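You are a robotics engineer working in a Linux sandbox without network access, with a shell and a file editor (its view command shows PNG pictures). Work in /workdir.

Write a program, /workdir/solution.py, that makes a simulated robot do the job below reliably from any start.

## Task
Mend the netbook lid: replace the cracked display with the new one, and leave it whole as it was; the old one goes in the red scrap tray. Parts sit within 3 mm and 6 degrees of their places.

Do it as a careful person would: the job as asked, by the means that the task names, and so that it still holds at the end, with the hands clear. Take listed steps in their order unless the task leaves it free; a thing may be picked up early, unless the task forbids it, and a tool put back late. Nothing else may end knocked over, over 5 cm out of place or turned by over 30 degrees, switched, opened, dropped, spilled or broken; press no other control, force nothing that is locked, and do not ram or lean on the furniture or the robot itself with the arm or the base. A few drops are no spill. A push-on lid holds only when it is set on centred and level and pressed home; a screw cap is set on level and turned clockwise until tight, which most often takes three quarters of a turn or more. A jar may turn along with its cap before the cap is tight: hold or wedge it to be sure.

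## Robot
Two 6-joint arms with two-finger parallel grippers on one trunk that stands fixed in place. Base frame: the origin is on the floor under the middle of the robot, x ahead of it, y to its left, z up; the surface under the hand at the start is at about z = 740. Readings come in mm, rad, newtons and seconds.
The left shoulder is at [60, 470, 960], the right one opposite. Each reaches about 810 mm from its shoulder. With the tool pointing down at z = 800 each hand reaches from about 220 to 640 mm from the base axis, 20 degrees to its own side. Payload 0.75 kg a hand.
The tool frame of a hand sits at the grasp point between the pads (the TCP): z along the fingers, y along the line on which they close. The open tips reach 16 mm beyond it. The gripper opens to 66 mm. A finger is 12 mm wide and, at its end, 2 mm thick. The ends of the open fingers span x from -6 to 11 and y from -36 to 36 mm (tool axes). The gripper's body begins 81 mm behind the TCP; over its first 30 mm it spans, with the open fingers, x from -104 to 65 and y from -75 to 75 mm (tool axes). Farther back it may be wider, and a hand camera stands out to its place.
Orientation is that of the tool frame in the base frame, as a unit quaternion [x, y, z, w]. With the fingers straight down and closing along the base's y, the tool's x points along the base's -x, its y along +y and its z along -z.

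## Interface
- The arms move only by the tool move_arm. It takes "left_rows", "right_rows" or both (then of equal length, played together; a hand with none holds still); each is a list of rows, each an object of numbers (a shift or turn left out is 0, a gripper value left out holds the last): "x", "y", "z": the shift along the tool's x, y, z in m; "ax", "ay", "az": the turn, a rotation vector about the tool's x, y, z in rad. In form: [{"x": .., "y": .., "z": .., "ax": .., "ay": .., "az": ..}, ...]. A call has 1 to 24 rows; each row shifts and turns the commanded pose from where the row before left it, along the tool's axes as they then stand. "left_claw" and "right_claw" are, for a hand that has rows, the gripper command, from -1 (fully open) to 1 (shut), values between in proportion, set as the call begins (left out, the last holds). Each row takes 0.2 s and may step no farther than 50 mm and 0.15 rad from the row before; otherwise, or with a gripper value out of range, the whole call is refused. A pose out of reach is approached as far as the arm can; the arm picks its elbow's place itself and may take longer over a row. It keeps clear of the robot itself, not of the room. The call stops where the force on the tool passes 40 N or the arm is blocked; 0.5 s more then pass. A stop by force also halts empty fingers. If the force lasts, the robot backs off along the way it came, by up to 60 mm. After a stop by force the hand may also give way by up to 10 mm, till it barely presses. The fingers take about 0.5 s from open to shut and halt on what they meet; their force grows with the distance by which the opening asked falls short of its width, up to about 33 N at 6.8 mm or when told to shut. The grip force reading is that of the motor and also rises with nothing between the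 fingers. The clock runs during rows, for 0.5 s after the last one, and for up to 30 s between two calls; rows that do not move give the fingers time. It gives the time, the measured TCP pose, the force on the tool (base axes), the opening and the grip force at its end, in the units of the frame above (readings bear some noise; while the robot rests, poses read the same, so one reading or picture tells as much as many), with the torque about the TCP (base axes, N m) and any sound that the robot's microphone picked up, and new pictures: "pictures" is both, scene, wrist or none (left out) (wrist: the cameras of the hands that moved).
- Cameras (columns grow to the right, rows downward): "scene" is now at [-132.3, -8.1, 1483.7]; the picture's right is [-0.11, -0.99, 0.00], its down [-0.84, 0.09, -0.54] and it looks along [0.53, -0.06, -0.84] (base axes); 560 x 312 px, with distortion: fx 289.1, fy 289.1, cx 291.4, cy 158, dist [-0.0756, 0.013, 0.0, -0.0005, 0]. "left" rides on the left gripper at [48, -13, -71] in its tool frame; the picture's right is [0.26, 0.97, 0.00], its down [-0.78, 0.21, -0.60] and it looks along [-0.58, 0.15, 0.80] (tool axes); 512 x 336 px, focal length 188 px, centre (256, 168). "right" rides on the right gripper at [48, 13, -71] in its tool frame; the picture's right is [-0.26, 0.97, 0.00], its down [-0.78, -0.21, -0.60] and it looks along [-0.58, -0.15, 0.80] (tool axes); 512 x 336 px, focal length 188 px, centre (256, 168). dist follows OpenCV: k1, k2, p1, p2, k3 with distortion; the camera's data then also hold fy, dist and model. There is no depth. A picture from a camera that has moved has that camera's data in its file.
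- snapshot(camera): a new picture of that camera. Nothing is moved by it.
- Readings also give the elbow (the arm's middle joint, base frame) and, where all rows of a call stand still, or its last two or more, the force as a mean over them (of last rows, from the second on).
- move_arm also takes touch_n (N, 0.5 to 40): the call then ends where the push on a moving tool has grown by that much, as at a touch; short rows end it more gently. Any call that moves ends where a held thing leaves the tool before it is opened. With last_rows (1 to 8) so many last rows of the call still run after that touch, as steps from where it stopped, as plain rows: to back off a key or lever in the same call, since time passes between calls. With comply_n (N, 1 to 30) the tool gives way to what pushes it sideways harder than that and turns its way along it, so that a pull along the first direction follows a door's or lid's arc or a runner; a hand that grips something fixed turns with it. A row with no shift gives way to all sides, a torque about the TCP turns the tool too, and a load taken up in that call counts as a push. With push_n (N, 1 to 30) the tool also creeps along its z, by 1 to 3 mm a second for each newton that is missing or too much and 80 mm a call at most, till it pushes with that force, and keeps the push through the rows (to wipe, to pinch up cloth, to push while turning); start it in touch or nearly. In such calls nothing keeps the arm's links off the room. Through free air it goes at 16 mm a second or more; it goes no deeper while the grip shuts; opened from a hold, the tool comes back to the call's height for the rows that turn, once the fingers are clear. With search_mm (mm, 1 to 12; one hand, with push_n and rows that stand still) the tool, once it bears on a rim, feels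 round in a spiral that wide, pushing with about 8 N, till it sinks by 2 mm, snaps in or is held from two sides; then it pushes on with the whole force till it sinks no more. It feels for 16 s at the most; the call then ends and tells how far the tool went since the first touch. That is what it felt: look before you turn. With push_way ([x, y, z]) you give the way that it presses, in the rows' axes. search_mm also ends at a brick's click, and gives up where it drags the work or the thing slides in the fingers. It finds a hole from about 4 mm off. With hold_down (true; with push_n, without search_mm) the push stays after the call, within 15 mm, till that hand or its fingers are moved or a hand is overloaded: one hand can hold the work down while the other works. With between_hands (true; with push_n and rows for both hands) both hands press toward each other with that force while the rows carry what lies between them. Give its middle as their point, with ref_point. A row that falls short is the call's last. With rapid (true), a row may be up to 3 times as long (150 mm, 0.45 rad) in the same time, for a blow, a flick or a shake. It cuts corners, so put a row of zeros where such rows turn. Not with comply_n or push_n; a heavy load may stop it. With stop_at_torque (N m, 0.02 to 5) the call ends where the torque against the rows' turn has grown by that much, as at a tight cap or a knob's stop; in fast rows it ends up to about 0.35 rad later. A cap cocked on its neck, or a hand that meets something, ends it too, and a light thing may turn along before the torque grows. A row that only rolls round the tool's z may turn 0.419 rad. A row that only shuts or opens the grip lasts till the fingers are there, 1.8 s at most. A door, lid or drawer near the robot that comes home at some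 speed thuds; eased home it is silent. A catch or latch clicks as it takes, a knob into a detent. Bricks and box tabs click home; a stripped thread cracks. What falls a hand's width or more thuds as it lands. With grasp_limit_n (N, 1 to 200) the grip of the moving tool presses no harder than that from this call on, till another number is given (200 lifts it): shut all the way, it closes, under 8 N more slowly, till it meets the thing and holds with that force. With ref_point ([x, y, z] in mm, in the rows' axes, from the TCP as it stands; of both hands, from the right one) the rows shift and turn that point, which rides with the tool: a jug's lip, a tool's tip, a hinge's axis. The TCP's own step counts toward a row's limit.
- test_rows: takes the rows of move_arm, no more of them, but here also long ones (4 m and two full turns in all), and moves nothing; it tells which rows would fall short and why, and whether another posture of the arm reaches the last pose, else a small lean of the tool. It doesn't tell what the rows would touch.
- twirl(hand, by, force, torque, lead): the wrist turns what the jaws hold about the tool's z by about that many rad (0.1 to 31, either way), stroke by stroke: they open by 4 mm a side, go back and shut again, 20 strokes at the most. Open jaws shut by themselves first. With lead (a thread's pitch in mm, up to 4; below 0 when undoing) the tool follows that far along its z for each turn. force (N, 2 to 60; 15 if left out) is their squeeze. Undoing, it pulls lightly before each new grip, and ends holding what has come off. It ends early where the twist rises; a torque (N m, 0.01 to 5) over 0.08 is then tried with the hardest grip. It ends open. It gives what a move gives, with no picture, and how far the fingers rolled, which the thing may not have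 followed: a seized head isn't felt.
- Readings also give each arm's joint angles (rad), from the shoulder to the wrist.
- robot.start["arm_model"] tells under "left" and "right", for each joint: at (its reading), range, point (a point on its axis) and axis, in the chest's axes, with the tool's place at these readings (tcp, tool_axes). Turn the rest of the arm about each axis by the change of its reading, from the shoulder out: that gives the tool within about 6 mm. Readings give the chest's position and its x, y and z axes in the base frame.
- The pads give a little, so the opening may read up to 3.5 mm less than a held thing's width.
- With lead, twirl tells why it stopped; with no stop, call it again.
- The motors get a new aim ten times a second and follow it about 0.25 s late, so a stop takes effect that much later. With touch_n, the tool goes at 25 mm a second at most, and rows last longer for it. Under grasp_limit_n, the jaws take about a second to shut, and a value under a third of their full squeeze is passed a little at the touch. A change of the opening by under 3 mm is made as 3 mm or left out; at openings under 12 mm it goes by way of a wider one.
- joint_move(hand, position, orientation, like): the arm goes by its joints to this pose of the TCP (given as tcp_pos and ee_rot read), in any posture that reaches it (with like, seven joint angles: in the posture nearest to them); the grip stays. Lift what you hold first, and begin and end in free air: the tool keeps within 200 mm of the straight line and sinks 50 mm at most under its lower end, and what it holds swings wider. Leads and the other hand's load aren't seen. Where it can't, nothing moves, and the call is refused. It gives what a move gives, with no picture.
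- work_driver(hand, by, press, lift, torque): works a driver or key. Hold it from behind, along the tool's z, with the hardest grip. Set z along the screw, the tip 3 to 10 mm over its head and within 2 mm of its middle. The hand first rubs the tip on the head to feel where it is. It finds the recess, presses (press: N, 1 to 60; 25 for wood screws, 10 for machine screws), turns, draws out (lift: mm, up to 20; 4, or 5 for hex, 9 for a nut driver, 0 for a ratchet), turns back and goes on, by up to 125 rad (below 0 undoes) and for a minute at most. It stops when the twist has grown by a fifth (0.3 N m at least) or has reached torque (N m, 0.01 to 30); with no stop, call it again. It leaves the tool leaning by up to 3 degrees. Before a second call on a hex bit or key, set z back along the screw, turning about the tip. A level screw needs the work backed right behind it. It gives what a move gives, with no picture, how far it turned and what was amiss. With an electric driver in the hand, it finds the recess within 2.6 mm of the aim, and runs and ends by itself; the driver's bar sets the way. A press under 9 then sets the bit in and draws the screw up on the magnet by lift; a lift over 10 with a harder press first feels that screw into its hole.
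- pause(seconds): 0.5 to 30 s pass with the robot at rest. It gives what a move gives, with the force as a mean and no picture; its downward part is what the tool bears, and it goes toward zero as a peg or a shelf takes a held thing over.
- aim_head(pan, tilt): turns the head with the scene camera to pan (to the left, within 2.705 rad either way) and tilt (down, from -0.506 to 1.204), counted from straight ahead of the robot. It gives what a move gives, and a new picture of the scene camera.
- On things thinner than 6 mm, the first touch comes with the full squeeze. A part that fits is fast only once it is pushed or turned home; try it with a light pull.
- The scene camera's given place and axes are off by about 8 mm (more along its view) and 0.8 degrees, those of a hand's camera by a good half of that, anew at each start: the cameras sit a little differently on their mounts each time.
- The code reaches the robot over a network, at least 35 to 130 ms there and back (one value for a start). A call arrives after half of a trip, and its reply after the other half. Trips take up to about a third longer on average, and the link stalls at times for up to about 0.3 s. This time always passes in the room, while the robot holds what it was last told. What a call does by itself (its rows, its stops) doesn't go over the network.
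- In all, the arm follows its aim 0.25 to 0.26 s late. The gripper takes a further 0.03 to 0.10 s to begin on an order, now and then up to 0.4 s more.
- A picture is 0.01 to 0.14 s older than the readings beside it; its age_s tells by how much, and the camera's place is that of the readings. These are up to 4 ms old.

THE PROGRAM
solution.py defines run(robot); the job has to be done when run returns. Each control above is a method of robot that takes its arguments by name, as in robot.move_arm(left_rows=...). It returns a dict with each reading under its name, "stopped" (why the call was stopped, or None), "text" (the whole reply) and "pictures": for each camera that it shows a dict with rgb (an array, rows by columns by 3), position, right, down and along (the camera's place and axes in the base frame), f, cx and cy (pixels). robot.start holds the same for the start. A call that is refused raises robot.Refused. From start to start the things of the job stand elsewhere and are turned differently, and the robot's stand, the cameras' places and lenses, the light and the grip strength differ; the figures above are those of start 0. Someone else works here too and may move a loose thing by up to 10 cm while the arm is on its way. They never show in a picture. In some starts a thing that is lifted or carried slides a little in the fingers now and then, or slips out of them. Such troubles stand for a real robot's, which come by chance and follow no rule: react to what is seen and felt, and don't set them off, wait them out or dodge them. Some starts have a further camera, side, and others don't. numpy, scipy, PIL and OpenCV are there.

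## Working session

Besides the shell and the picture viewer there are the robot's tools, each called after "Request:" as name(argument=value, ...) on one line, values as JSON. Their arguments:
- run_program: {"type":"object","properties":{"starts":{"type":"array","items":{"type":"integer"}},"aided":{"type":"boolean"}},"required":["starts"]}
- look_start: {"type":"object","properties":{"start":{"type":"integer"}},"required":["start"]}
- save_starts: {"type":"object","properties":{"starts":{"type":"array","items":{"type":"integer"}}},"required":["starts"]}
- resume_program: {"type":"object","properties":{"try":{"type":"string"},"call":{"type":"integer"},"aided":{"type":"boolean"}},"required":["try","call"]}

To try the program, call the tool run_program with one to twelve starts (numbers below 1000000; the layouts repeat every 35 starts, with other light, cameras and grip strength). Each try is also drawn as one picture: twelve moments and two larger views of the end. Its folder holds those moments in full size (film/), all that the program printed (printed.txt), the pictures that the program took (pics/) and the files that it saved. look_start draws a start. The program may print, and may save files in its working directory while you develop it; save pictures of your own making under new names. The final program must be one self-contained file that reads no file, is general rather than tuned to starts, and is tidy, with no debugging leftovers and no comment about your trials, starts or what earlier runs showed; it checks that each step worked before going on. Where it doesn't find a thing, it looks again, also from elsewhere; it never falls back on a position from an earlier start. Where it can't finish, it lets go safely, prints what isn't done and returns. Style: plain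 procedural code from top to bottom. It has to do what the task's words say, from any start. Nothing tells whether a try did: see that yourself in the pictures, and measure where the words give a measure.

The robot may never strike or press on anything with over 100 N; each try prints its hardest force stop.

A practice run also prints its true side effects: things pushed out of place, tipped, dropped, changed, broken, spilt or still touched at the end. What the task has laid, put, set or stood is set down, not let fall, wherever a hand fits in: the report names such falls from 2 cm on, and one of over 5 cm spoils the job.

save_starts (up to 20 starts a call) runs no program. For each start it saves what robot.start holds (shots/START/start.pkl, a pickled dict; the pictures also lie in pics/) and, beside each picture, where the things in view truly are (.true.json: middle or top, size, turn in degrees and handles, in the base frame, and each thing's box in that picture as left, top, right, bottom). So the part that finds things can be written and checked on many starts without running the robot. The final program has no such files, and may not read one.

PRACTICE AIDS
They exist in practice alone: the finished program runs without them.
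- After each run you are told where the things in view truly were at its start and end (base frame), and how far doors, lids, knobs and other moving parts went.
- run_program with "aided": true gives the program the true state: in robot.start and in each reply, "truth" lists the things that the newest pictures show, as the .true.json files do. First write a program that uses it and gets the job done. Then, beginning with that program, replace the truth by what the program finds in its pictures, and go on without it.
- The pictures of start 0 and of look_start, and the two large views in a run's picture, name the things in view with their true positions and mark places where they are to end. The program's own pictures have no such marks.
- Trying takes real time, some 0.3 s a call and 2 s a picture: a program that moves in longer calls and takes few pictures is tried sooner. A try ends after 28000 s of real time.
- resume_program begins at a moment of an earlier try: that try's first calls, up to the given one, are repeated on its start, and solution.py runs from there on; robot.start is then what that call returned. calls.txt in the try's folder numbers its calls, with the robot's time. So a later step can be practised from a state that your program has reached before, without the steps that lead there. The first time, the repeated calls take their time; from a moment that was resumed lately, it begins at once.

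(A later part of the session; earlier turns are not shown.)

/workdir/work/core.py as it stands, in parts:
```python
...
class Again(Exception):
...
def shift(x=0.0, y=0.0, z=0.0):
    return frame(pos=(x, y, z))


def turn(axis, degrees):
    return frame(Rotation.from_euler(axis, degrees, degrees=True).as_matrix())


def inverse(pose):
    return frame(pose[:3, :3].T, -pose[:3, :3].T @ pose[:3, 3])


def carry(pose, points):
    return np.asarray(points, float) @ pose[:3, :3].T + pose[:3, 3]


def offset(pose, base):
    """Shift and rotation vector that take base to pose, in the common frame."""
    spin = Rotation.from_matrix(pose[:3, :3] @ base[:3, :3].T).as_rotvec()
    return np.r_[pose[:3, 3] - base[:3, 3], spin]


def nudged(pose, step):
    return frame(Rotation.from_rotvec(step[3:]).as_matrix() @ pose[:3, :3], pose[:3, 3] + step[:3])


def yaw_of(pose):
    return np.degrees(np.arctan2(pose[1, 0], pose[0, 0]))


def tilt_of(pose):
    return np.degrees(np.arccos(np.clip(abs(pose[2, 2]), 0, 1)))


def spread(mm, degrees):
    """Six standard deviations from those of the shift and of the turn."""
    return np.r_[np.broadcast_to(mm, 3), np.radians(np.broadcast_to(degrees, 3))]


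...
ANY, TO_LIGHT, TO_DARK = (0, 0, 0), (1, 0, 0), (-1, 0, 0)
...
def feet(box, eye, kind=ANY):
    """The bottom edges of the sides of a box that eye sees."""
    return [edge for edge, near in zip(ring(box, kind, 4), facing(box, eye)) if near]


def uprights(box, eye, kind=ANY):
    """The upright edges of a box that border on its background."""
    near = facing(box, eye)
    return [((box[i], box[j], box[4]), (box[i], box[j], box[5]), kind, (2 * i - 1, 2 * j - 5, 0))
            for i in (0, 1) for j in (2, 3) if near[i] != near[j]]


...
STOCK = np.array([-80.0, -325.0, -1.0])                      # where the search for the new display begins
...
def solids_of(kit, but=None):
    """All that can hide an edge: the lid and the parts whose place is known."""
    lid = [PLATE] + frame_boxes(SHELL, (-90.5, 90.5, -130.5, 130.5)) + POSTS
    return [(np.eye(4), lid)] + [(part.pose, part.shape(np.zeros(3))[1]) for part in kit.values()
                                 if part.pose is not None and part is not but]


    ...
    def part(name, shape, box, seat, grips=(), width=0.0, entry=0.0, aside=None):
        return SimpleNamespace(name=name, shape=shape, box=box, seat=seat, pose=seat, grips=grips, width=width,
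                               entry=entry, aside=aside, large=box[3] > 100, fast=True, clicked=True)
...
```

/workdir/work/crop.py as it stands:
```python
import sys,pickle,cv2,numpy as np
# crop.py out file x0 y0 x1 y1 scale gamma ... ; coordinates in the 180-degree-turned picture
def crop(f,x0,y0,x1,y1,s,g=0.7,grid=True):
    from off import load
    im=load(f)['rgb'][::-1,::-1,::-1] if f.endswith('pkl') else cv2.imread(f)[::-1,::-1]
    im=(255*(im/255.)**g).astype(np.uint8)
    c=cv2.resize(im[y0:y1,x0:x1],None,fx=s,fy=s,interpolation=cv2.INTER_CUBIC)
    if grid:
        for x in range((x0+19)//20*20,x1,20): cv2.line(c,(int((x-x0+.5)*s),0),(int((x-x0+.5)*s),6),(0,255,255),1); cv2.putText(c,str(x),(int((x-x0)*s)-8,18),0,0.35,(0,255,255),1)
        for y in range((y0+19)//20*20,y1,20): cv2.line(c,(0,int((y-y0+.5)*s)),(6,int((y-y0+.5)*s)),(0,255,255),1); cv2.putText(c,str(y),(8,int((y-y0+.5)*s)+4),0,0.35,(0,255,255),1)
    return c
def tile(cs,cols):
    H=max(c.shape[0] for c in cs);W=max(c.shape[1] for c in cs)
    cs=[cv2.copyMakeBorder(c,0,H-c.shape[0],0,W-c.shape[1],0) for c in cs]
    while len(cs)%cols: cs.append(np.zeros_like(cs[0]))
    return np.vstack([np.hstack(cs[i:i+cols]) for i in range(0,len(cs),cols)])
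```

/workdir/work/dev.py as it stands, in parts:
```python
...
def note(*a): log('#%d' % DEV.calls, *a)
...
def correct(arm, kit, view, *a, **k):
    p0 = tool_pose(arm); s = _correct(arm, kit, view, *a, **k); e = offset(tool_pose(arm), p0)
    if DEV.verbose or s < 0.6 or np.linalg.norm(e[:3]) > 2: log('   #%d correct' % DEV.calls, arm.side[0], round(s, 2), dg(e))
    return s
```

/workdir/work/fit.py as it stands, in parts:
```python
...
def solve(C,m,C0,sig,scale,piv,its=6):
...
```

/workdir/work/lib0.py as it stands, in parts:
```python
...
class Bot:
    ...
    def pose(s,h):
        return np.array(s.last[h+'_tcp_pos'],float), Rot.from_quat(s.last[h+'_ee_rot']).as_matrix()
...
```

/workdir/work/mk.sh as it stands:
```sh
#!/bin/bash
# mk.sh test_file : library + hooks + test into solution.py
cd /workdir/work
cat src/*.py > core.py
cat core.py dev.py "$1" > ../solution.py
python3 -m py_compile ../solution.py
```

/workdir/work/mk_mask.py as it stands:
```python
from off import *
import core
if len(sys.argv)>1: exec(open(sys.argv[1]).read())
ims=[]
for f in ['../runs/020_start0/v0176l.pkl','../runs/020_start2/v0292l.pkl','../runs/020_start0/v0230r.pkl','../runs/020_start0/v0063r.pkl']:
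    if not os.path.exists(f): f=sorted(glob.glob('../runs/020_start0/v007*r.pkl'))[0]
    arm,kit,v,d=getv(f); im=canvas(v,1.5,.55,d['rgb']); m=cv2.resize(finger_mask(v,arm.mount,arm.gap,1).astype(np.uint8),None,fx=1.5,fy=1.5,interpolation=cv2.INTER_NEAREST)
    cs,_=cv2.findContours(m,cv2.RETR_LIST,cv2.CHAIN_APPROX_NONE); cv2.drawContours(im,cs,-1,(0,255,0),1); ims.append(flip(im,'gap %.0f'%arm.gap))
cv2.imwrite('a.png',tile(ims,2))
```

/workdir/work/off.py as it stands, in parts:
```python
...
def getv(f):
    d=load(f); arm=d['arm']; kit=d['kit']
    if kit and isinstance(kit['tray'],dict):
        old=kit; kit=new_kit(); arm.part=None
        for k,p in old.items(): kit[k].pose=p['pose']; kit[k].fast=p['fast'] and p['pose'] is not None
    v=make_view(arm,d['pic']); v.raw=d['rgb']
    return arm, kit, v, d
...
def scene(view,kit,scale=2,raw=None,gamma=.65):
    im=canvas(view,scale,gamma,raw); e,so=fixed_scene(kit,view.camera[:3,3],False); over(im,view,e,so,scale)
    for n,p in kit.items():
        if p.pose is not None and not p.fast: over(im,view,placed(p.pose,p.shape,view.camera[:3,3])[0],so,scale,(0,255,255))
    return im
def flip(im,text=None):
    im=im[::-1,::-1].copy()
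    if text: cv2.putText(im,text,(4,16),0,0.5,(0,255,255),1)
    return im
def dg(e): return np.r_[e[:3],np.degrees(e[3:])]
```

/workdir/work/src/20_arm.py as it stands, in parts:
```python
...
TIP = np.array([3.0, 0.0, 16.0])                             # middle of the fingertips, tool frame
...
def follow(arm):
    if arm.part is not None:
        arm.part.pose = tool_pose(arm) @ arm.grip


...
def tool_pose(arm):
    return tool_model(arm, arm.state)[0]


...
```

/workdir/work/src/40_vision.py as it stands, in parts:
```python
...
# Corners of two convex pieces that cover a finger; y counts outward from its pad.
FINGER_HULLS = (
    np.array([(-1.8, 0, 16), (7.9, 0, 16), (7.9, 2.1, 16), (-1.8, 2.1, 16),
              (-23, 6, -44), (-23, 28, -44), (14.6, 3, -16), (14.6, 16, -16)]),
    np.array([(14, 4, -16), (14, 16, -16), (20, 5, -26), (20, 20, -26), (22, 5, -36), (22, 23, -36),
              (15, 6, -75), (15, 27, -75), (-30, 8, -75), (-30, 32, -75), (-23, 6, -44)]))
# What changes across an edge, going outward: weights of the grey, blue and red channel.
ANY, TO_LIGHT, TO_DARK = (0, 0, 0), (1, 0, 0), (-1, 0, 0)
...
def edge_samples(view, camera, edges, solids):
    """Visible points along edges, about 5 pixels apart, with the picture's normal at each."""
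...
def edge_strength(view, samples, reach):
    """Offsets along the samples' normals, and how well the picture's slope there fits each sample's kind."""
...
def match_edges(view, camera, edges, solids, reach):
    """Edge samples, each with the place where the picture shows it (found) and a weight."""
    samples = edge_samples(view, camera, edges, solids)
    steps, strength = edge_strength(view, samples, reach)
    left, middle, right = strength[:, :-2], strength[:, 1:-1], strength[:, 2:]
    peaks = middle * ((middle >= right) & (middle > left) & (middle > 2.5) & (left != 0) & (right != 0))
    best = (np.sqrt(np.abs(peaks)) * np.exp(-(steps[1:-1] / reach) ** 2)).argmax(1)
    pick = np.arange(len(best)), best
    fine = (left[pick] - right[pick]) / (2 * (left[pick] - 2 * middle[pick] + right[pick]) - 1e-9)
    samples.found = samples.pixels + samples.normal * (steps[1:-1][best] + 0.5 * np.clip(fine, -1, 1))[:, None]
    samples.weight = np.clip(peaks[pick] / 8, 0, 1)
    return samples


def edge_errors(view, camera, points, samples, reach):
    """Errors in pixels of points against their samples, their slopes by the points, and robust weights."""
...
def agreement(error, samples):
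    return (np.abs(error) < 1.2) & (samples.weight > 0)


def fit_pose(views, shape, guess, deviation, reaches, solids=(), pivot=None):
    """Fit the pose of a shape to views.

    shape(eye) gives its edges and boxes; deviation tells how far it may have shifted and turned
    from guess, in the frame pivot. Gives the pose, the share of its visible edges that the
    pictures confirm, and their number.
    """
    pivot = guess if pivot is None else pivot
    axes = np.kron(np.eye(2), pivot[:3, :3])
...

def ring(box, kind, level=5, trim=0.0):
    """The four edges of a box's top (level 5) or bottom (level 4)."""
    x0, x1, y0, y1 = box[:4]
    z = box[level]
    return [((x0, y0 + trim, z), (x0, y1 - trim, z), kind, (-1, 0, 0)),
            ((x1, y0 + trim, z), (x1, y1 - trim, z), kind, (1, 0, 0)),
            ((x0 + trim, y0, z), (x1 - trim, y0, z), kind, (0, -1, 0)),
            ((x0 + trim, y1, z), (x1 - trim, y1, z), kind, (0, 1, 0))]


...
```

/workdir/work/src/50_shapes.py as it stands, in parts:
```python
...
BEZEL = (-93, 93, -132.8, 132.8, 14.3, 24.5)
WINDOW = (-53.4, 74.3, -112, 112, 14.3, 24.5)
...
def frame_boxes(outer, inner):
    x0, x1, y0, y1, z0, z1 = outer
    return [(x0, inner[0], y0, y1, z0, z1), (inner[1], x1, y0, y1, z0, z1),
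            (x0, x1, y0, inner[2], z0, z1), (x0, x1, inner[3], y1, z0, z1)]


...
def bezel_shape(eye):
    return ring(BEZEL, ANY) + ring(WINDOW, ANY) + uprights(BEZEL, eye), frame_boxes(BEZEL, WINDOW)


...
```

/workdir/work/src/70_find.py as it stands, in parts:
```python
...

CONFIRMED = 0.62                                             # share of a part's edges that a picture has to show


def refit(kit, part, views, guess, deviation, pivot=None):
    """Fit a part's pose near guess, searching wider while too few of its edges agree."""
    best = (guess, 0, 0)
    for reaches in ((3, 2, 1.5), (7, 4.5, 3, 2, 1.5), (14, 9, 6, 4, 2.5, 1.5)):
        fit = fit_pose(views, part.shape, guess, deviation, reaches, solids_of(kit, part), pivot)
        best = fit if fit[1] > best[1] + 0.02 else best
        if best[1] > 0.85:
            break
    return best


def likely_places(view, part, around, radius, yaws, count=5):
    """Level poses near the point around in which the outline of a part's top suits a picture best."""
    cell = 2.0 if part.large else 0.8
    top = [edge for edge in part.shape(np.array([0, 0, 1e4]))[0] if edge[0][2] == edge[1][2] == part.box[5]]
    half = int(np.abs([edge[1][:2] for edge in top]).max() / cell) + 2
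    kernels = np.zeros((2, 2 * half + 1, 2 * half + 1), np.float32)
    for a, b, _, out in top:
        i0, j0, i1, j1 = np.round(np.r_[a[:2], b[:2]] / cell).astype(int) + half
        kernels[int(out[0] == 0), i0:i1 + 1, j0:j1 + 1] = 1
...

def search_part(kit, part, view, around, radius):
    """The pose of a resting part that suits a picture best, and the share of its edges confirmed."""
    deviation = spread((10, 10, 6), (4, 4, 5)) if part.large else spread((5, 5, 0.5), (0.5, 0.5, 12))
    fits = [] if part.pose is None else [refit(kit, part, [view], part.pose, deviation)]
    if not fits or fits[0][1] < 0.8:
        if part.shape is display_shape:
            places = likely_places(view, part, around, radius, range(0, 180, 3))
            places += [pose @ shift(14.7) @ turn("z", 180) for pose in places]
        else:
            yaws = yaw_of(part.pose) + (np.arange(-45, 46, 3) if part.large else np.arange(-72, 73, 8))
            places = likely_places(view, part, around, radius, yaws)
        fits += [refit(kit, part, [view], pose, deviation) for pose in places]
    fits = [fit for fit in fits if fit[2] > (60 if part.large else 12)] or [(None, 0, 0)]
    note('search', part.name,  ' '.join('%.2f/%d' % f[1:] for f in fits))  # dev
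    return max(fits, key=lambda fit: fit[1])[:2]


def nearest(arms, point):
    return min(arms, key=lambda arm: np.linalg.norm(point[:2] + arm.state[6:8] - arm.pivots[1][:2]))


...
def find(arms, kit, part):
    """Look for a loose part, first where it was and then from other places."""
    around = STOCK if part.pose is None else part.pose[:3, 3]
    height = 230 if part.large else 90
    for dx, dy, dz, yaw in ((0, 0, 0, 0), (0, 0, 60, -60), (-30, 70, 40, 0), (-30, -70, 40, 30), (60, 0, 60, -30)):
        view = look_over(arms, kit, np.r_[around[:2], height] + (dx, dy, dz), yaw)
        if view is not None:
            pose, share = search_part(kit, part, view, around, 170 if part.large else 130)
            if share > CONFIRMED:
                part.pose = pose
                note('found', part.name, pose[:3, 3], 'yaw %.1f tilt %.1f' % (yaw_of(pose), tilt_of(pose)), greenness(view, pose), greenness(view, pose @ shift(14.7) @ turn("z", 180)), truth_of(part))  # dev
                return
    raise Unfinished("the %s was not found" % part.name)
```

View /workdir/work/a.png

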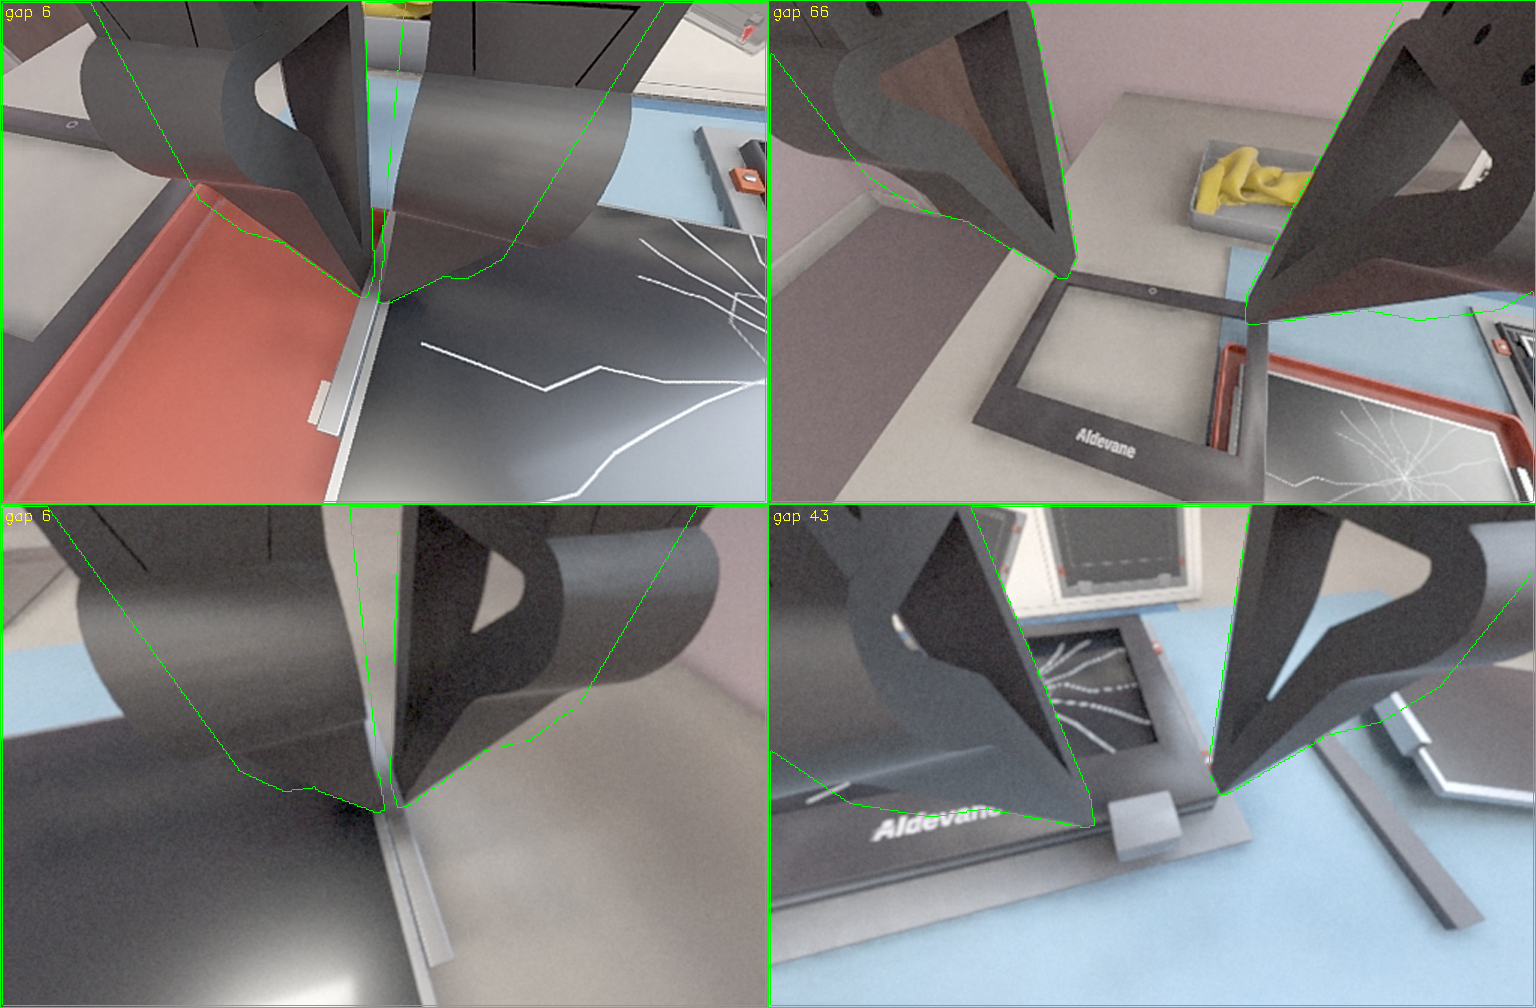

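```bash
cd /workdir/work; cat > m2.py <<'E'
from off import *
arm,kit,v,d=getv('../runs/020_start0/v0176l.pkl'); M=arm.mount; print(M[:3,3],arm.gap)
def ray(p):
    u=np.array([768-p[0],504-p[1]])/1.5-0.5; r=M[:3,:3]@np.r_[(u-v.centre)/v.focal,1]; return np.arctan2(r[2],-r[0]), r[1]/np.hypot(r[0],r[2])
A=np.array([ray(p) for p in [(68,0),(103,36),(88,50),(81,75),(85,105),(103,140),(135,168),(170,178),(200,184),(280,240),(360,297)]])
B=np.array([ray(p) for p in [(695,0),(626,92),(632,115),(625,160),(600,205),(570,238),(545,248),(465,275),(387,302)]])
for a,t in B:
    t2=np.interp(a,A[:,0],A[:,1]); r=-2*M[1,3]/(t+t2); print(np.round([np.degrees(a),M[0,3]-r*np.cos(a),abs(M[1,3]+r*t)-arm.gap/2,M[2,3]+r*np.sin(a)],1))
print(np.degrees(A[:,0]))
E
python3 m2.py
```

```text
[ 50.32 -14.89 -70.56] 5.6
[  9.8  18.1  27.4 -65. ]
[ 20.5  17.9  27.  -58.4]
[ 23.5  20.5  27.4 -57.6]
[ 30.1  23.4  27.8 -55. ]
[ 37.9  25.6  27.4 -51.3]
[ 44.6  26.   26.9 -46.6]
[ 47.3  23.6  26.6 -41.7]
[ 55.4  12.7  21.3 -16.2]
[63.9  8.8  2.4 14.4]
[15.2  20.52 23.3  28.27 34.44 41.62 46.74 47.51 47.57 56.25 64.21]
```

```bash
cd /workdir/work; python3 - <<'E'
p='src/40_vision.py'; s=open(p).read()
a=s.index('FINGER_HULLS'); b=s.index('# What changes')
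s=s[:a]+'''FINGER_HULLS = (
    np.array([(-1.8, 0, 16), (7.9, 0, 16), (7.9, 2.1, 16), (-1.8, 2.1, 16),
              (-23, 6, -44), (-23, 28, -44), (19.3, 5, -39), (19.3, 26, -39)]),
    np.array([(x, y, z) for y in (6.5, 28) for x, z in
              ((23.5, -41), (26.3, -46), (26, -51), (23.5, -55), (18.5, -60), (18.5, -75), (-30, -75), (-23, -44))]))
'''+s[b:]
open(p,'w').write(s)
E
./mk.sh t9.py; python3 mk_mask.py; python3 -c "
import cv2; im=cv2.imread('a.png'); cv2.imwrite('a.png',cv2.resize(im,None,fx=.66,fy=.66,interpolation=cv2.INTER_AREA))"
```

```text
(no output)
```

View /workdir/work/a.png

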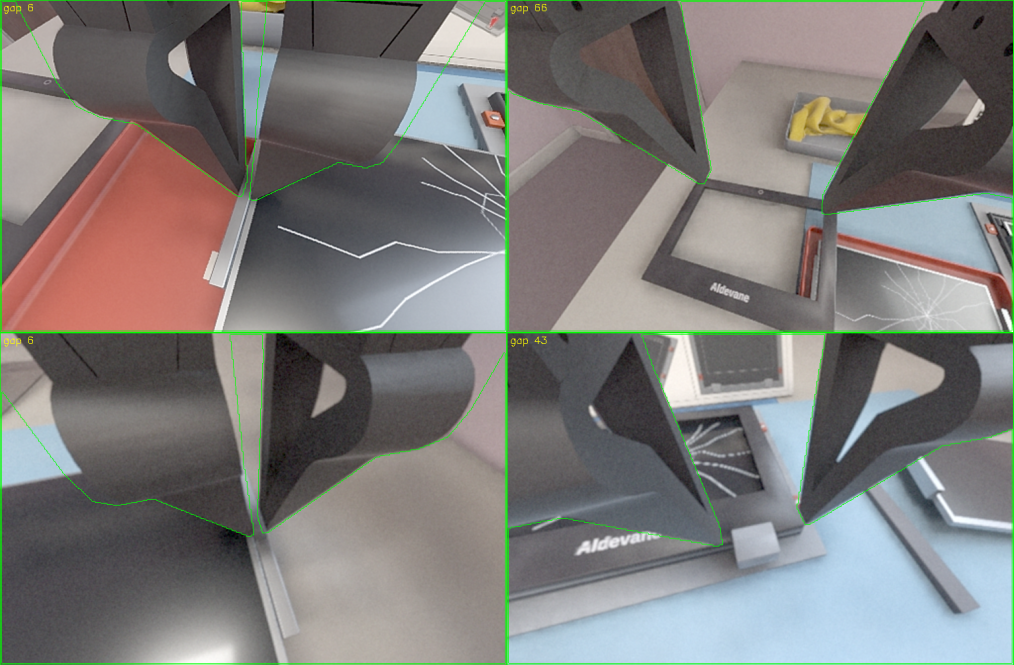

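```bash
cd /workdir/work; python3 - <<'E'
p='src/40_vision.py'; s=open(p).read()
s=s.replace('''    samples = edge_samples(view, camera, edges, solids)
    steps, strength = edge_strength(view, samples, reach)
    left, middle, right = strength[:, :-2], strength[:, 1:-1], strength[:, 2:]
    peaks = middle * ((middle >= right) & (middle > left) & (middle > 2.5) & (left != 0) & (right != 0))
    best = (np.sqrt(np.abs(peaks)) * np.exp(-(steps[1:-1] / reach) ** 2)).argmax(1)
''','''    samples = edge_samples(view, camera, edges, solids)
    steps, strength = edge_strength(view, samples, reach)
    left, middle, right = strength[:, :-2], strength[:, 1:-1], strength[:, 2:]
    peaks = middle * ((middle >= right) & (middle > left) & (middle > 2.5) & (left != 0) & (right != 0))
    samples.offsets, samples.peaks = steps[1:-1], np.clip(peaks / 8, 0, 1)
    best = (np.sqrt(np.abs(peaks)) * np.exp(-(samples.offsets / reach) ** 2)).argmax(1)
''').replace('''(steps[1:-1][best] + 0.5''','''(samples.offsets[best] + 0.5''').replace("samples.weight = np.clip(peaks[pick] / 8, 0, 1)","samples.weight = samples.peaks[pick]")
a=s.index('def fit_pose'); b=s.index('def ring(')
s=s[:a]+'''def match_shape(view, shape, pose, solids, reach):
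    back = inverse(pose)
    camera = back @ view.camera
    edges, boxes = shape(camera[:3, 3])
    around = [(np.eye(4), boxes)] + [(back @ place, more) for place, more in solids]
    return match_edges(view, camera, edges, around, reach)


def shape_errors(view, samples, pose, pivot, reach):
    """Errors of a shape's samples at a pose, their slopes by a step about pivot, and their weights."""
    points = carry(pose, samples.points)
    error, slope, weight = edge_errors(view, view.camera, points, samples, reach)
    return error, np.c_[slope, np.cross(points - pivot[:3, 3], slope)], weight


def covariance(deviation, pivot):
    axes = np.kron(np.eye(2), pivot[:3, :3])
    return axes @ np.diag(deviation ** 2) @ axes.T


def fit_pose(views, shape, guess, deviation, pivot, solids, step, reaches=(3, 2, 1.5)):
    """Fit the pose of a shape to views, beginning a step from guess.

    shape(eye) gives its edges and boxes; deviation tells how far it may have shifted and turned
    from guess, in the frame pivot. Gives the pose, the share of its visible edges that the
    pictures confirm, their number, and a merit that counts an unlikely pose down.
    """
    information = np.linalg.inv(covariance(deviation, pivot))
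    moved, relative = nudged(pivot, step), inverse(pivot) @ guess
    for reach in reaches:
        matches = [match_shape(view, shape, moved @ relative, solids, reach) for view in views]
        for _ in range(3):
            total, gradient, good = information, information @ offset(moved, pivot), []
            for view, samples in zip(views, matches):
                error, jacobian, weight = shape_errors(view, samples, moved @ relative, moved, reach)
                total = total + jacobian.T @ (jacobian * weight[:, None])
                gradient = gradient + jacobian.T @ (weight * error)
                good += list(agreement(error, samples))
            moved = nudged(moved, -np.linalg.solve(total, gradient))
    step = offset(moved, pivot)
    share = sum(good) / max(12, len(good))
    return SimpleNamespace(pose=moved @ relative, share=share, count=sum(good),
                           merit=share - 0.004 * step @ information @ step)


def likely_steps(views, shape, guess, deviation, pivot, solids, seed, size=300):
    """Steps from guess that suit the views, the best first.

    Many trials each pair one sample after another with an edge near it, or with none, and
    narrow their own guess by that; those that find edges where they expect them live on.
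    """
    random = np.random.default_rng(seed)
    matches = [match_shape(view, shape, guess, solids, 26) for view in views]
    slopes = np.concatenate([shape_errors(view, samples, guess, pivot, 26)[1] for view, samples in zip(views, matches)])
    peaks = np.concatenate([samples.peaks for samples in matches])
    crowding = np.concatenate([np.bincount(samples.which)[samples.which] for samples in matches])
    offsets = matches[0].offsets
    steps, doubts = np.zeros((size, 6)), np.tile(covariance(deviation, pivot), (size, 1, 1))
    for index in np.argsort(random.exponential(size=len(peaks)) * np.sqrt(crowding))[:70]:
        gain = doubts @ slopes[index]
        variance = (gain @ slopes[index] + 0.8)[:, None]
        found = np.flatnonzero(peaks[index])
        surprise = np.c_[offsets[found] - (steps @ slopes[index])[:, None], np.zeros(size)]
        odds = np.r_[peaks[index, found], 0] * np.exp(-surprise ** 2 / (2 * variance)) * 4 / np.sqrt(variance)
        odds[:, -1] = 0.25
        odds *= odds.sum(1, keepdims=True) ** -0.5
        drawn = np.searchsorted(odds.cumsum() / odds.sum(), (np.arange(size) + random.random()) / size)
        trial, choice = np.divmod(np.minimum(drawn, odds.size - 1), odds.shape[1])
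        share = (choice < len(found))[:, None] * gain[trial] / variance[trial]
        steps = steps[trial] + share * surprise[trial, choice][:, None]
        doubts = doubts[trial] - share[:, :, None] * gain[trial][:, None]
    misses = (steps @ slopes.T)[:, :, None] - offsets
    score = (peaks * (np.abs(misses) < 1.2)).max(2, initial=0).sum(1)
    return steps[np.argsort(-score)]


'''+s[b:]
open(p,'w').write(s)
p='src/70_find.py'; s=open(p).read()
a=s.index('def refit'); b=s.index('def likely_places')
s=s[:a]+'''def refit(kit, part, views, guess, deviation, pivot=None, draws=3):
    """The best fit of a part's pose near guess."""
    problem = views, part.shape, guess, deviation, guess if pivot is None else pivot, solids_of(kit, part)
    best = fit_pose(*problem, np.zeros(6))
    for seed in range(draws):
        if best.merit < 0.92:
            fit = fit_pose(*problem, likely_steps(*problem, seed)[0], (4, 2.5, 1.5))
            best = fit if fit.merit > best.merit + 0.01 else best
    return best


'''+s[b:]
open(p,'w').write(s)
E
./mk.sh t9.py
cat > h1.py <<'E'
from off import *
import time
def truth(d,key):
    T=d['truth'] or []; 
    return [(t['centre'],(t['yaw']+270)%360-180,t.get('tilt')) for t in T if key in t['name'] and 'centre' in t]
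for f in sorted(glob.glob(sys.argv[1])):
    arm,kit,v,d=getv(f); p=arm.part
    if p is None or (len(sys.argv)>2 and sys.argv[2] not in p.name): continue
    correct(arm,kit,v); t=time.time()
    dev=spread((3,0.7,2),(4,3,1)) if p.large else spread((2,0.5,0.8),(0.7,3,0.7))
    g=p.pose; fit=refit(kit,p,[v],g,dev,tool_pose(arm)); 
    c=carry(fit.pose,[3.8,0,15.6] if 'disp' in p.name else [0,0,19.4])
    print(f[-20:],p.name,'%.2f %d'%(fit.share,fit.count),dg(offset(fit.pose,g)),'c',c.round(1),'tilt %.1f'%tilt_of(fit.pose),dg(offset(fit.pose,turn('z',yaw_of(fit.pose))))[3:5],truth(d,{'old display':'crack'}.get(p.name,p.name)),'%.2fs'%(time.time()-t))
E
python3 h1.py '../runs/020_start0/v0[12]*.pkl' display
```

```text
20_start0/v0168l.pkl old display 0.83 106 [ 0.52 -0.42 -1.73 -0.2  -2.52 -0.47] c [ 4.  -0.2 36.7] tilt 2.6 [-0.26 -2.57] [([498.0, 0.0, 778.0], 0.0, 2)] 0.38s
20_start0/v0170l.pkl old display 0.87 102 [ 5.41 -0.61  4.61 -2.   -6.62 -0.8 ] c [ 8.2 -0.  44.9] tilt 6.9 [-1.87 -6.6 ] [([499.0, 0.0, 781.0], 0.0, 4)] 0.31s
20_start0/v0172l.pkl old display 0.94 124 [-0.45  0.88 -5.45  2.32  2.47  0.31] c [ 5.8  0.1 36.6] tilt 3.2 [2.41 2.14] [([499.0, 0.0, 783.0], 1.0, 5)] 0.21s
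20_start0/v0174l.pkl old display 0.86 112 [-0.73  1.1  -6.46  2.94  4.98  0.65] c [-33.   99.6  35.5] tilt 5.8 [2.8  5.13] [([461.0, 99.0, 784.0], 1.0, 6)] 0.31s
20_start0/v0176l.pkl old display 0.82 113 [-4.53  0.78 -5.17  2.69  4.38  0.43] c [-73.4 197.   38. ] tilt 4.8 [2.19 4.22] [([425.0, 197.0, 784.0], 1.0, 8)] 0.30s
20_start0/v0178l.pkl old display 0.91 127 [-4.95  0.44 -3.14  1.86  4.6   0.58] c [-109.4  296.5   42.3] tilt 4.6 [1.21 4.46] [([390.0, 297.0, 787.0], 1.0, 8)] 0.26s
20_start0/v0199l.pkl old display 0.81 107 [-2.38  0.63 -6.48  2.07  1.41  0.19] c [-105.7  295.5   38.7] tilt 3.5 [3.39 0.97] [([387.0, 296.0, 785.0], 0.0, 3)] 0.21s
20_start0/v0201l.pkl old display 0.85 112 [-1.49 -0.03 -0.2  -0.11 -0.93 -0.09] c [-108.8  296.8   41.7] tilt 0.7 [ 0.12 -0.67] [([386.0, 298.0, 788.0], 1.0, 1)] 0.28s
20_start0/v0203l.pkl old display 0.85 112 [-1.29 -0.04  0.41 -0.15 -0.39 -0.03] c [-107.9  298.    40.7] tilt 0.3 [-0.17 -0.24] [([387.0, 300.0, 787.0], 0.0, 0)] 0.22s
20_start0/v0205l.pkl old display 0.85 114 [-1.42  0.09 -0.66  0.19  1.1   0.09] c [-108.7  298.8   41.3] tilt 1.2 [0.24 1.2 ] [([386.0, 300.0, 789.0], 0.0, 1)] 0.23s
20_start0/v0226r.pkl new display 0.87 107 [-0.27  0.75 -3.3  -0.25  2.07  0.22] c [ -93.1 -381.2   52.1] tilt 5.7 [5.27 2.03] [([401.0, -380.0, 797.0], -18.0, 4)] 0.23s
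20_start0/v0228r.pkl new display 0.85 104 [-0.12 -0.27 -1.89 -0.49  1.39 -0.18] c [ -94.  -379.5   41.1] tilt 1.4 [-0.47  1.27] [([400.0, -378.0, 787.0], -18.0, 2)] 0.30s
20_start0/v0230r.pkl new display 0.88 107 [-0.47  0.16  0.41  0.15  0.34  0.22] c [ -94.  -379.2   40.7] tilt 0.9 [0.29 0.82] [([401.0, -378.0, 784.0], 0.0, 1)] 0.29s
20_start0/v0232r.pkl new display 0.88 108 [ 0.43 -0.23 -0.73 -0.44 -0.15 -0.19] c [ -70.6 -283.1   39.3] tilt 0.9 [-0.94  0.09] [([423.0, -283.0, 784.0], 0.0, 2)] 0.32s
20_start0/v0234r.pkl new display 0.93 115 [ 0.29 -0.21 -0.93 -0.45 -0.09 -0.11] c [ -44.9 -192.8   38.9] tilt 1.3 [-1.26  0.09] [([448.0, -192.0, 784.0], 0.0, 1)] 0.02s
20_start0/v0236r.pkl new display 0.86 107 [-0.38  0.08  0.03  0.1   0.04  0.11] c [-20.4 -98.6  40. ] tilt 0.4 [-0.35  0.11] [([473.0, -98.0, 785.0], 0.0, 1)] 0.37s
20_start0/v0238r.pkl new display 0.85 103 [-0.87  0.65  4.21  1.82 -0.27  0.42] c [ 2.9 -1.6 42.6] tilt 1.3 [ 1.3  -0.34] [([496.0, -2.0, 783.0], 0.0, 1)] 0.31s
20_start0/v0243r.pkl new display 0.89 109 [-0.22  0.06  1.26  0.28  1.41 -0.11] c [ 4.2  0.1 34. ] tilt 1.5 [0.27 1.44] [([497.0, 0.0, 776.0], 0.0, 1)] 0.33s
20_start0/v0250r.pkl new display 0.97 120 [ 0.21  0.18  2.13  0.77  1.24 -0.26] c [ 4.3 -0.2 18.3] tilt 1.3 [0.88 0.93] [([497.0, 0.0, 762.0], 0.0, 1)] 0.02s
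```

```bash
cd /workdir/work; cat > h2.py <<'E'
from off import *
import time
# track the held part through a run with a chosen prior, starting from the grip at the first picture
def truth(d,key):
    T=d['truth'] or []; 
    return [(t['centre'],(t['yaw']+270)%360-180,t.get('tilt')) for t in T if key in t['name'] and 'centre' in t]
grip=None
for f in sorted(glob.glob(sys.argv[1])):
    arm,kit,v,d=getv(f); p=arm.part
    if p is None or (len(sys.argv)>2 and sys.argv[2] not in p.name):
        if 'truth' in d and not any(q.pose is not None and not q.fast and q.pose[2,3]>5 and q.large for q in kit.values()): grip=None
        continue
    if grip is None: grip=arm.grip; print()
    arm.grip=grip; follow(arm)
    correct(arm,kit,v); t=time.time()
    dev=spread((0.7,0.5,0.7),(3,0.7,0.7))
    g=p.pose; fit=refit(kit,p,[v],g,dev,tool_pose(arm)@shift(*TIP)@shift(z=-4)); grip=inverse(tool_pose(arm))@fit.pose
    c=carry(fit.pose,[3.8,0,15.6] if 'disp' in p.name else [0,0,19.4])+[0,0,745]
    print(f[-10:],p.name,'%.2f %d'%(fit.share,fit.count),dg(offset(fit.pose,g)),'c',c.round(1),'tilt %.1f'%tilt_of(fit.pose),dg(offset(fit.pose,turn('z',yaw_of(fit.pose))))[3:5],truth(d,{'old display':'crack'}.get(p.name,p.name)))
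E
python3 h2.py '../runs/020_start0/v0[12]*.pkl' display;  python3 h2.py '../runs/020_start1/v0[12]*.pkl' display
```

```text
v0168l.pkl old display 0.83 109 [ 0.05  0.16 -4.6   2.07 -0.08 -0.08] c [  4.2  -0.3 778.7] tilt 2.0 [ 2.03 -0.13] [([498.0, 0.0, 778.0], 0.0, 2)]
v0170l.pkl old display 0.92 119 [ 0.16 -0.08 -0.18 -0.01 -0.07 -0.07] c [  5.1  -0.  782.4] tilt 3.3 [2.4 2.3] [([499.0, 0.0, 781.0], 0.0, 4)]
v0172l.pkl old display 0.90 117 [ 0.03 -0.05 -0.09 -0.04 -0.1  -0.03] c [  6.1  -0.4 784.1] tilt 4.6 [2.74 3.66] [([499.0, 0.0, 783.0], 1.0, 5)]
v0174l.pkl old display 0.91 118 [ 0.31  0.1  -0.51  0.19 -0.06  0.11] c [-32.4  99.  784.5] tilt 5.6 [2.61 4.94] [([461.0, 99.0, 784.0], 1.0, 6)]
v0176l.pkl old display 0.84 109 [ 0.15  0.02 -0.1   0.04 -0.06  0.06] c [-69.3 196.9 783.2] tilt 7.7 [2.56 7.26] [([425.0, 197.0, 784.0], 1.0, 8)]
v0178l.pkl old display 0.89 116 [ 0.32  0.07 -0.25  0.09  0.23  0.23] c [-104.6  296.5  785.3] tilt 8.3 [2.15 8.01] [([390.0, 297.0, 787.0], 1.0, 8)]

v0199l.pkl old display 0.74 96 [ 0.18  1.4  -8.97  4.15  0.23  0.22] c [-103.5  295.7  781.2] tilt 5.5 [ 5.47 -0.2 ] [([387.0, 296.0, 785.0], 0.0, 3)]
v0201l.pkl old display 0.79 103 [-0.01  0.38 -2.11  1.03  0.13  0.04] c [-104.7  297.   782.2] tilt 3.5 [ 3.4 -0.8] [([386.0, 298.0, 788.0], 1.0, 1)]
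v0203l.pkl old display 0.77 100 [-0.27 -0.32  1.66 -0.85  0.23 -0.02] c [-104.   298.1  782.8] tilt 2.4 [ 2.33 -0.32] [([387.0, 300.0, 787.0], 0.0, 0)]
v0205l.pkl old display 0.78 102 [-0.29 -0.17  0.73 -0.42  0.19 -0.04] c [-105.   298.8  785.2] tilt 2.0 [ 1.96 -0.18] [([386.0, 300.0, 789.0], 0.0, 1)]

v0226r.pkl new display 0.82 102 [ 0.46  0.05 -5.91 -2.51  1.05 -0.04] c [ -92.7 -381.3  794.6] tilt 3.2 [3.01 0.99] [([401.0, -380.0, 797.0], -18.0, 4)]
v0228r.pkl new display 0.80 98 [-0.23  0.22  0.02  0.02  0.15  0.15] c [ -94.  -379.4  784.5] tilt 2.4 [-2.33  0.36] [([400.0, -378.0, 787.0], -18.0, 2)]
v0230r.pkl new display 0.79 97 [-0.21  0.07  0.16  0.04  0.17  0.12] c [ -93.4 -379.3  782. ] tilt 2.0 [-2.01  0.24] [([401.0, -378.0, 784.0], 0.0, 1)]
v0232r.pkl new display 0.77 95 [ 0.05 -0.07 -0.21 -0.14  0.02 -0.03] c [ -70.3 -283.1  781.8] tilt 2.7 [-2.64  0.29] [([423.0, -283.0, 784.0], 0.0, 2)]
v0234r.pkl new display 0.90 111 [-0.1   0.34  2.04  0.96 -0.1   0.09] c [ -45.1 -192.5  785. ] tilt 1.5 [-1.27  0.8 ] [([448.0, -192.0, 784.0], 0.0, 1)]
v0236r.pkl new display 0.89 109 [-0.29  0.04 -0.11 -0.02 -0.08  0.1 ] c [-20.6 -98.4 786.2] tilt 1.0 [-0.3   0.94] [([473.0, -98.0, 785.0], 0.0, 1)]
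v0238r.pkl new display 0.81 99 [-0.05  0.04  0.42  0.21 -0.04 -0.02] c [  3.5  -1.6 785.1] tilt 0.7 [-0.29  0.64] [([496.0, -2.0, 783.0], 0.0, 1)]
v0243r.pkl new display 0.89 109 [ 0.34 -0.23 -0.46 -0.26  0.16 -0.17] c [  3.9   0.2 778.5] tilt 0.9 [-0.21  0.83] [([497.0, 0.0, 776.0], 0.0, 1)]
v0250r.pkl new display 0.97 119 [ 0.22 -0.02  0.23  0.12  0.01 -0.1 ] c [  4.8  -0.3 763.3] tilt 1.6 [0.91 1.28] [([497.0, 0.0, 762.0], 0.0, 1)]

v0174l.pkl old display 0.80 102 [ 0.47  0.64 -5.47  2.5   0.05  0.23] c [  2.3   2.5 772.2] tilt 3.4 [3.32 0.67] [([496.0, 2.0, 774.0], 0.0, 3)]
v0176l.pkl old display 0.81 103 [ 0.02 -0.01 -0.23  0.05 -0.04 -0.07] c [  1.4   7.5 776.4] tilt 2.6 [1.7  1.93] [([495.0, 7.0, 778.0], 0.0, 2)]
v0178l.pkl old display 0.84 108 [ 0.03 -0.03 -0.23  0.05 -0.08 -0.11] c [  1.7   4.2 786.2] tilt 2.7 [0.53 2.62] [([496.0, 4.0, 788.0], 0.0, 3)]
v0180l.pkl old display 0.97 124 [-0.01 -0.26  2.18 -1.07  0.02 -0.06] c [-34.  101.9 792.6] tilt 2.6 [-0.87  2.49] [([460.0, 102.0, 792.0], 0.0, 3)]
v0182l.pkl old display 0.91 116 [-0.04 -0.02  0.07 -0.03 -0.08 -0.06] c [-70.8 198.2 793.9] tilt 2.0 [-1.05  1.66] [([423.0, 199.0, 793.0], 0.0, 2)]
v0184l.pkl old display 0.83 106 [ 0.22  0.12 -0.21  0.11 -0.08  0.13] c [-107.7  297.3  792. ] tilt 1.7 [-1.02  1.39] [([386.0, 298.0, 791.0], 0.0, 2)]

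v0211r.pkl new display 0.73 95 [-0.32  0.35 -3.57  1.64  0.07 -0.15] c [-124.2 -339.   785.6] tilt 0.8 [ 0.78 -0.03] [([372.0, -338.0, 788.0], -178.0, 1)]
v0213r.pkl new display 0.72 94 [ 0.07  0.01 -0.2   0.08  0.08  0.08] c [-124.6 -337.8  786.4] tilt 1.1 [ 0.61 -0.88] [([372.0, -337.0, 789.0], -178.0, 1)]
v0215r.pkl new display 0.84 109 [-0.12  0.25 -0.55  0.15 -0.23 -0.19] c [-124.8 -336.3  786.1] tilt 1.8 [-0.49 -1.71] [([372.0, -337.0, 789.0], 156.0, 2)]
v0217r.pkl new display 0.82 106 [-0.04  0.23 -0.35  0.14 -0.22 -0.07] c [-122.7 -334.   785.5] tilt 1.0 [-0.5  -0.91] [([373.0, -336.0, 788.0], 130.0, 1)]
v0219r.pkl new display 0.74 96 [-0.03 -0.08  0.01 -0.07 -0.03  0.03] c [-120.2 -332.9  786.6] tilt 0.4 [-0.35 -0.26] [([374.0, -336.0, 788.0], 104.0, 0)]
v0221r.pkl new display 0.70 91 [-0.1  -0.21  0.32 -0.11  0.15  0.09] c [-119.2 -333.4  785.2] tilt 0.5 [0.52 0.1 ] [([374.0, -335.0, 787.0], 78.0, 1)]
v0223r.pkl new display 0.75 98 [ 0.01  0.02 -0.06 -0.15  0.04 -0.06] c [-113.8 -331.5  785.6] tilt 0.4 [0.42 0.05] [([378.0, -334.0, 787.0], 52.0, 1)]
v0225r.pkl new display 0.79 102 [-0.03  0.03  0.11  0.04 -0.1   0.06] c [-113.3 -335.5  786.6] tilt 0.8 [ 0.46 -0.62] [([377.0, -336.0, 788.0], 26.0, 1)]
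v0227r.pkl new display 0.81 105 [ 0.02 -0.03 -0.18 -0.09 -0.01 -0.01] c [-113.  -338.4  787.8] tilt 0.4 [0.35 0.26] [([377.0, -337.0, 790.0], 0.0, 0)]
v0229r.pkl new display 0.80 104 [-0.03 -0.04 -0.06 -0.06 -0.02  0.03] c [ -83.2 -253.2  782.6] tilt 0.6 [-0.27  0.49] [([407.0, -253.0, 784.0], 0.0, 0)]
v0231r.pkl new display 0.91 118 [-0.04 -0.04 -0.4  -0.19  0.02  0.03] c [ -53.3 -171.4  783.4] tilt 0.9 [-0.61  0.71] [([437.0, -171.0, 785.0], 0.0, 1)]
v0233r.pkl new display 0.93 122 [-0.03 -0.01 -0.05 -0.    0.01  0.01] c [-22.7 -86.6 784. ] tilt 0.9 [-0.32  0.89] [([468.0, -86.0, 785.0], -1.0, 1)]
v0235r.pkl new display 0.77 99 [-0.35  0.09  0.71  0.37  0.13  0.1 ] c [  6.7  -1.6 783.8] tilt 0.5 [-0.12  0.52] [([498.0, -1.0, 784.0], 0.0, 1)]
v0240r.pkl new display 0.77 99 [ 0.01 -0.02 -0.13 -0.06  0.07 -0.04] c [  7.    0.3 776.9] tilt 0.8 [-0.36  0.68] [([498.0, 0.0, 777.0], -1.0, 1)]
v0248r.pkl new display 0.92 119 [ 0.21  0.03  0.09  0.02  0.01 -0.07] c [  6.1  -0.2 760.8] tilt 1.3 [0.35 1.25] [([497.0, 0.0, 761.0], 0.0, 1)]
```

```bash
cd /workdir/work; python3 - <<'E'
p='src/70_find.py'; s=open(p).read()
a=s.index('def search_part'); b=s.index('def nearest')
s=s[:a]+'''def search_part(kit, part, view, around, radius):
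    """The fit of a resting part that suits a picture best, or None."""
    deviation = spread((10, 10, 10), (4, 4, 5)) if part.large else spread((5, 5, 0.5), (0.5, 0.5, 12))
    fits = [] if part.pose is None else [refit(kit, part, [view], part.pose, deviation / 3)]
    if not fits or fits[0].merit < 0.85:
        places = []
        for floor in (0, 16):
            level = np.r_[around[:2], floor - part.box[4]]
            if part.shape is display_shape:
                found = likely_places(view, part, level, radius, range(0, 180, 3), 3)
                places += found + [pose @ shift(14.7) @ turn("z", 180) for pose in found]
            else:
                yaws = yaw_of(part.pose) + (np.arange(-45, 46, 3) if part.large else np.arange(-72, 73, 8))
                places += likely_places(view, part, level, radius, yaws, 4)
        fits += [refit(kit, part, [view], pose, deviation, draws=2) for pose in places]
    note('search', part.name, ' '.join('%.2f/%d' % (f.merit, f.count) for f in fits))  # dev
    return max((fit for fit in fits if fit.count > (60 if part.large else 12)), key=lambda fit: fit.merit, default=None)


'''+s[b:]
s=s.replace('''            pose, share = search_part(kit, part, view, around, 170 if part.large else 130)
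            if share > CONFIRMED:
                part.pose = pose
''','''            fit = search_part(kit, part, view, around, 170 if part.large else 130)
            if fit is not None and fit.merit > CONFIRMED:
                pose = part.pose = fit.pose
''').replace("CONFIRMED = 0.62 ","CONFIRMED = 0.72 ")
open(p,'w').write(s)
E
./mk.sh t9.py
cat > h3.py <<'E'
from off import *
import time, core
core.note=lambda *a: print('   ',*a)
def truth(d,key):
    T=d['truth'] or []; 
    return [(t['centre'],(t['yaw']+270)%360-180,t.get('tilt')) for t in T if key in t['name'] and 'centre' in t]
name=sys.argv[1]; ims=[]
for f in sys.argv[2:]:
    arm,kit,v,d=getv(f); p=kit[name]; correct(arm,kit,v); t=time.time()
    fit=search_part(kit,p,v,STOCK if p.pose is None else p.pose[:3,3],170 if p.large else 130)
    c=carry(fit.pose,[3.8,0,15] if 'disp' in p.name else [0,0,19.4])
    print(f[-10:],'%.2f %d'%(fit.share,fit.count),'c',c.round(1),'yaw %.1f tilt %.1f'%(yaw_of(fit.pose),tilt_of(fit.pose)),truth(d,{'old display':'crack'}.get(p.name,p.name)),'%.1fs'%(time.time()-t))
    p.pose=fit.pose; p.fast=False; ims.append(flip(scene(v,kit,1.5,d['rgb'])))
cv2.imwrite('a.png',tile(ims,2) if len(ims)>1 else ims[0])
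E
python3 h3.py bezel ../runs/020_start2/v029[24]l.pkl ../runs/020_start2/v030[08]l.pkl; grep -H "search new" ../runs/020_start?/notes.txt | cut -c1-40
```

```text
    search bezel 0.49/93 0.84/150 0.76/138 0.59/108 0.86/154 0.65/120 0.62/110 0.42/81 0.50/97
v0292l.pkl 0.87 154 c [-61.  523.8   9. ] yaw -0.1 tilt 2.8 [([431.0, 627.0, 761.0], 0.0, 6)] 5.1s
    search bezel 0.39/64 0.90/138 0.71/108 0.43/65 0.78/98 0.94/146 0.90/139 0.93/144 0.93/145
v0294l.pkl 0.95 146 c [-61.2 524.5  10.3] yaw 0.1 tilt 4.5 [([431.0, 627.0, 761.0], 0.0, 6)] 4.5s
    search bezel 0.48/91 0.77/137 0.75/125 0.83/149 0.45/69 0.62/113 0.43/81 0.88/159 0.41/73
v0300l.pkl 0.90 159 c [-60.3 525.7  12.5] yaw -0.0 tilt 5.6 [([431.0, 627.0, 761.0], 0.0, 6)] 4.6s
    search bezel 0.54/106 0.82/147 0.76/125 0.70/105 0.45/81 0.83/150 0.48/90 0.44/81 0.37/65
v0308l.pkl 0.84 150 c [-60.  524.3   9.1] yaw 0.1 tilt 6.0 [([431.0, 627.0, 761.0], 0.0, 6)] 4.4s
../runs/020_start0/notes.txt:#215 search
../runs/020_start1/notes.txt:#196 search
../runs/020_start2/notes.txt:#184 search
../runs/020_start3/notes.txt:#188 search
```

```bash
cd /workdir/work; python3 - <<'E'
p='src/50_shapes.py'; s=open(p).read()
s=s.replace('''    return ring(BEZEL, ANY) + ring(WINDOW, ANY) + uprights(BEZEL, eye), frame_boxes(BEZEL, WINDOW)''','''    edges = ring(BEZEL, ANY) + ring(WINDOW, ANY) + uprights(BEZEL, eye) + feet(BEZEL, eye) + ring(WINDOW, ANY, 4)
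    return edges, frame_boxes(BEZEL, WINDOW)''')
open(p,'w').write(s)
E
./mk.sh t9.py
python3 h3.py bezel ../runs/020_start2/v029[26]l.pkl ../runs/020_start2/v0300l.pkl ../runs/020_start2/v0271l.pkl
```

```text
    search bezel 0.40/97 0.80/176 0.76/169 0.57/142 0.64/141 0.88/207 0.66/161 0.43/107 0.51/125
v0292l.pkl 0.89 207 c [-60.9 527.3  11.8] yaw 0.0 tilt 5.9 [([431.0, 627.0, 761.0], 0.0, 6)] 5.7s
    search bezel 0.48/92 0.79/163 0.68/136 0.66/138 0.69/143 0.55/127 0.90/170 0.35/74 0.68/139
v0296l.pkl 0.91 170 c [-61.4 524.7  15.4] yaw 0.0 tilt 6.4 [([431.0, 627.0, 761.0], 0.0, 6)] 5.2s
    search bezel 0.43/106 0.81/201 0.80/201 0.78/195 0.58/119 0.63/146 0.44/105 0.60/147 0.45/100
v0300l.pkl 0.81 201 c [-60.2 523.6   9. ] yaw -0.1 tilt 2.4 [([431.0, 627.0, 761.0], 0.0, 6)] 5.5s
    search bezel 0.92/212
v0271l.pkl 0.92 212 c [-69.1 583.7  -2. ] yaw 0.1 tilt 0.3 [([423.0, 685.0, 745.0], 0.0, 0)] 0.5s
```

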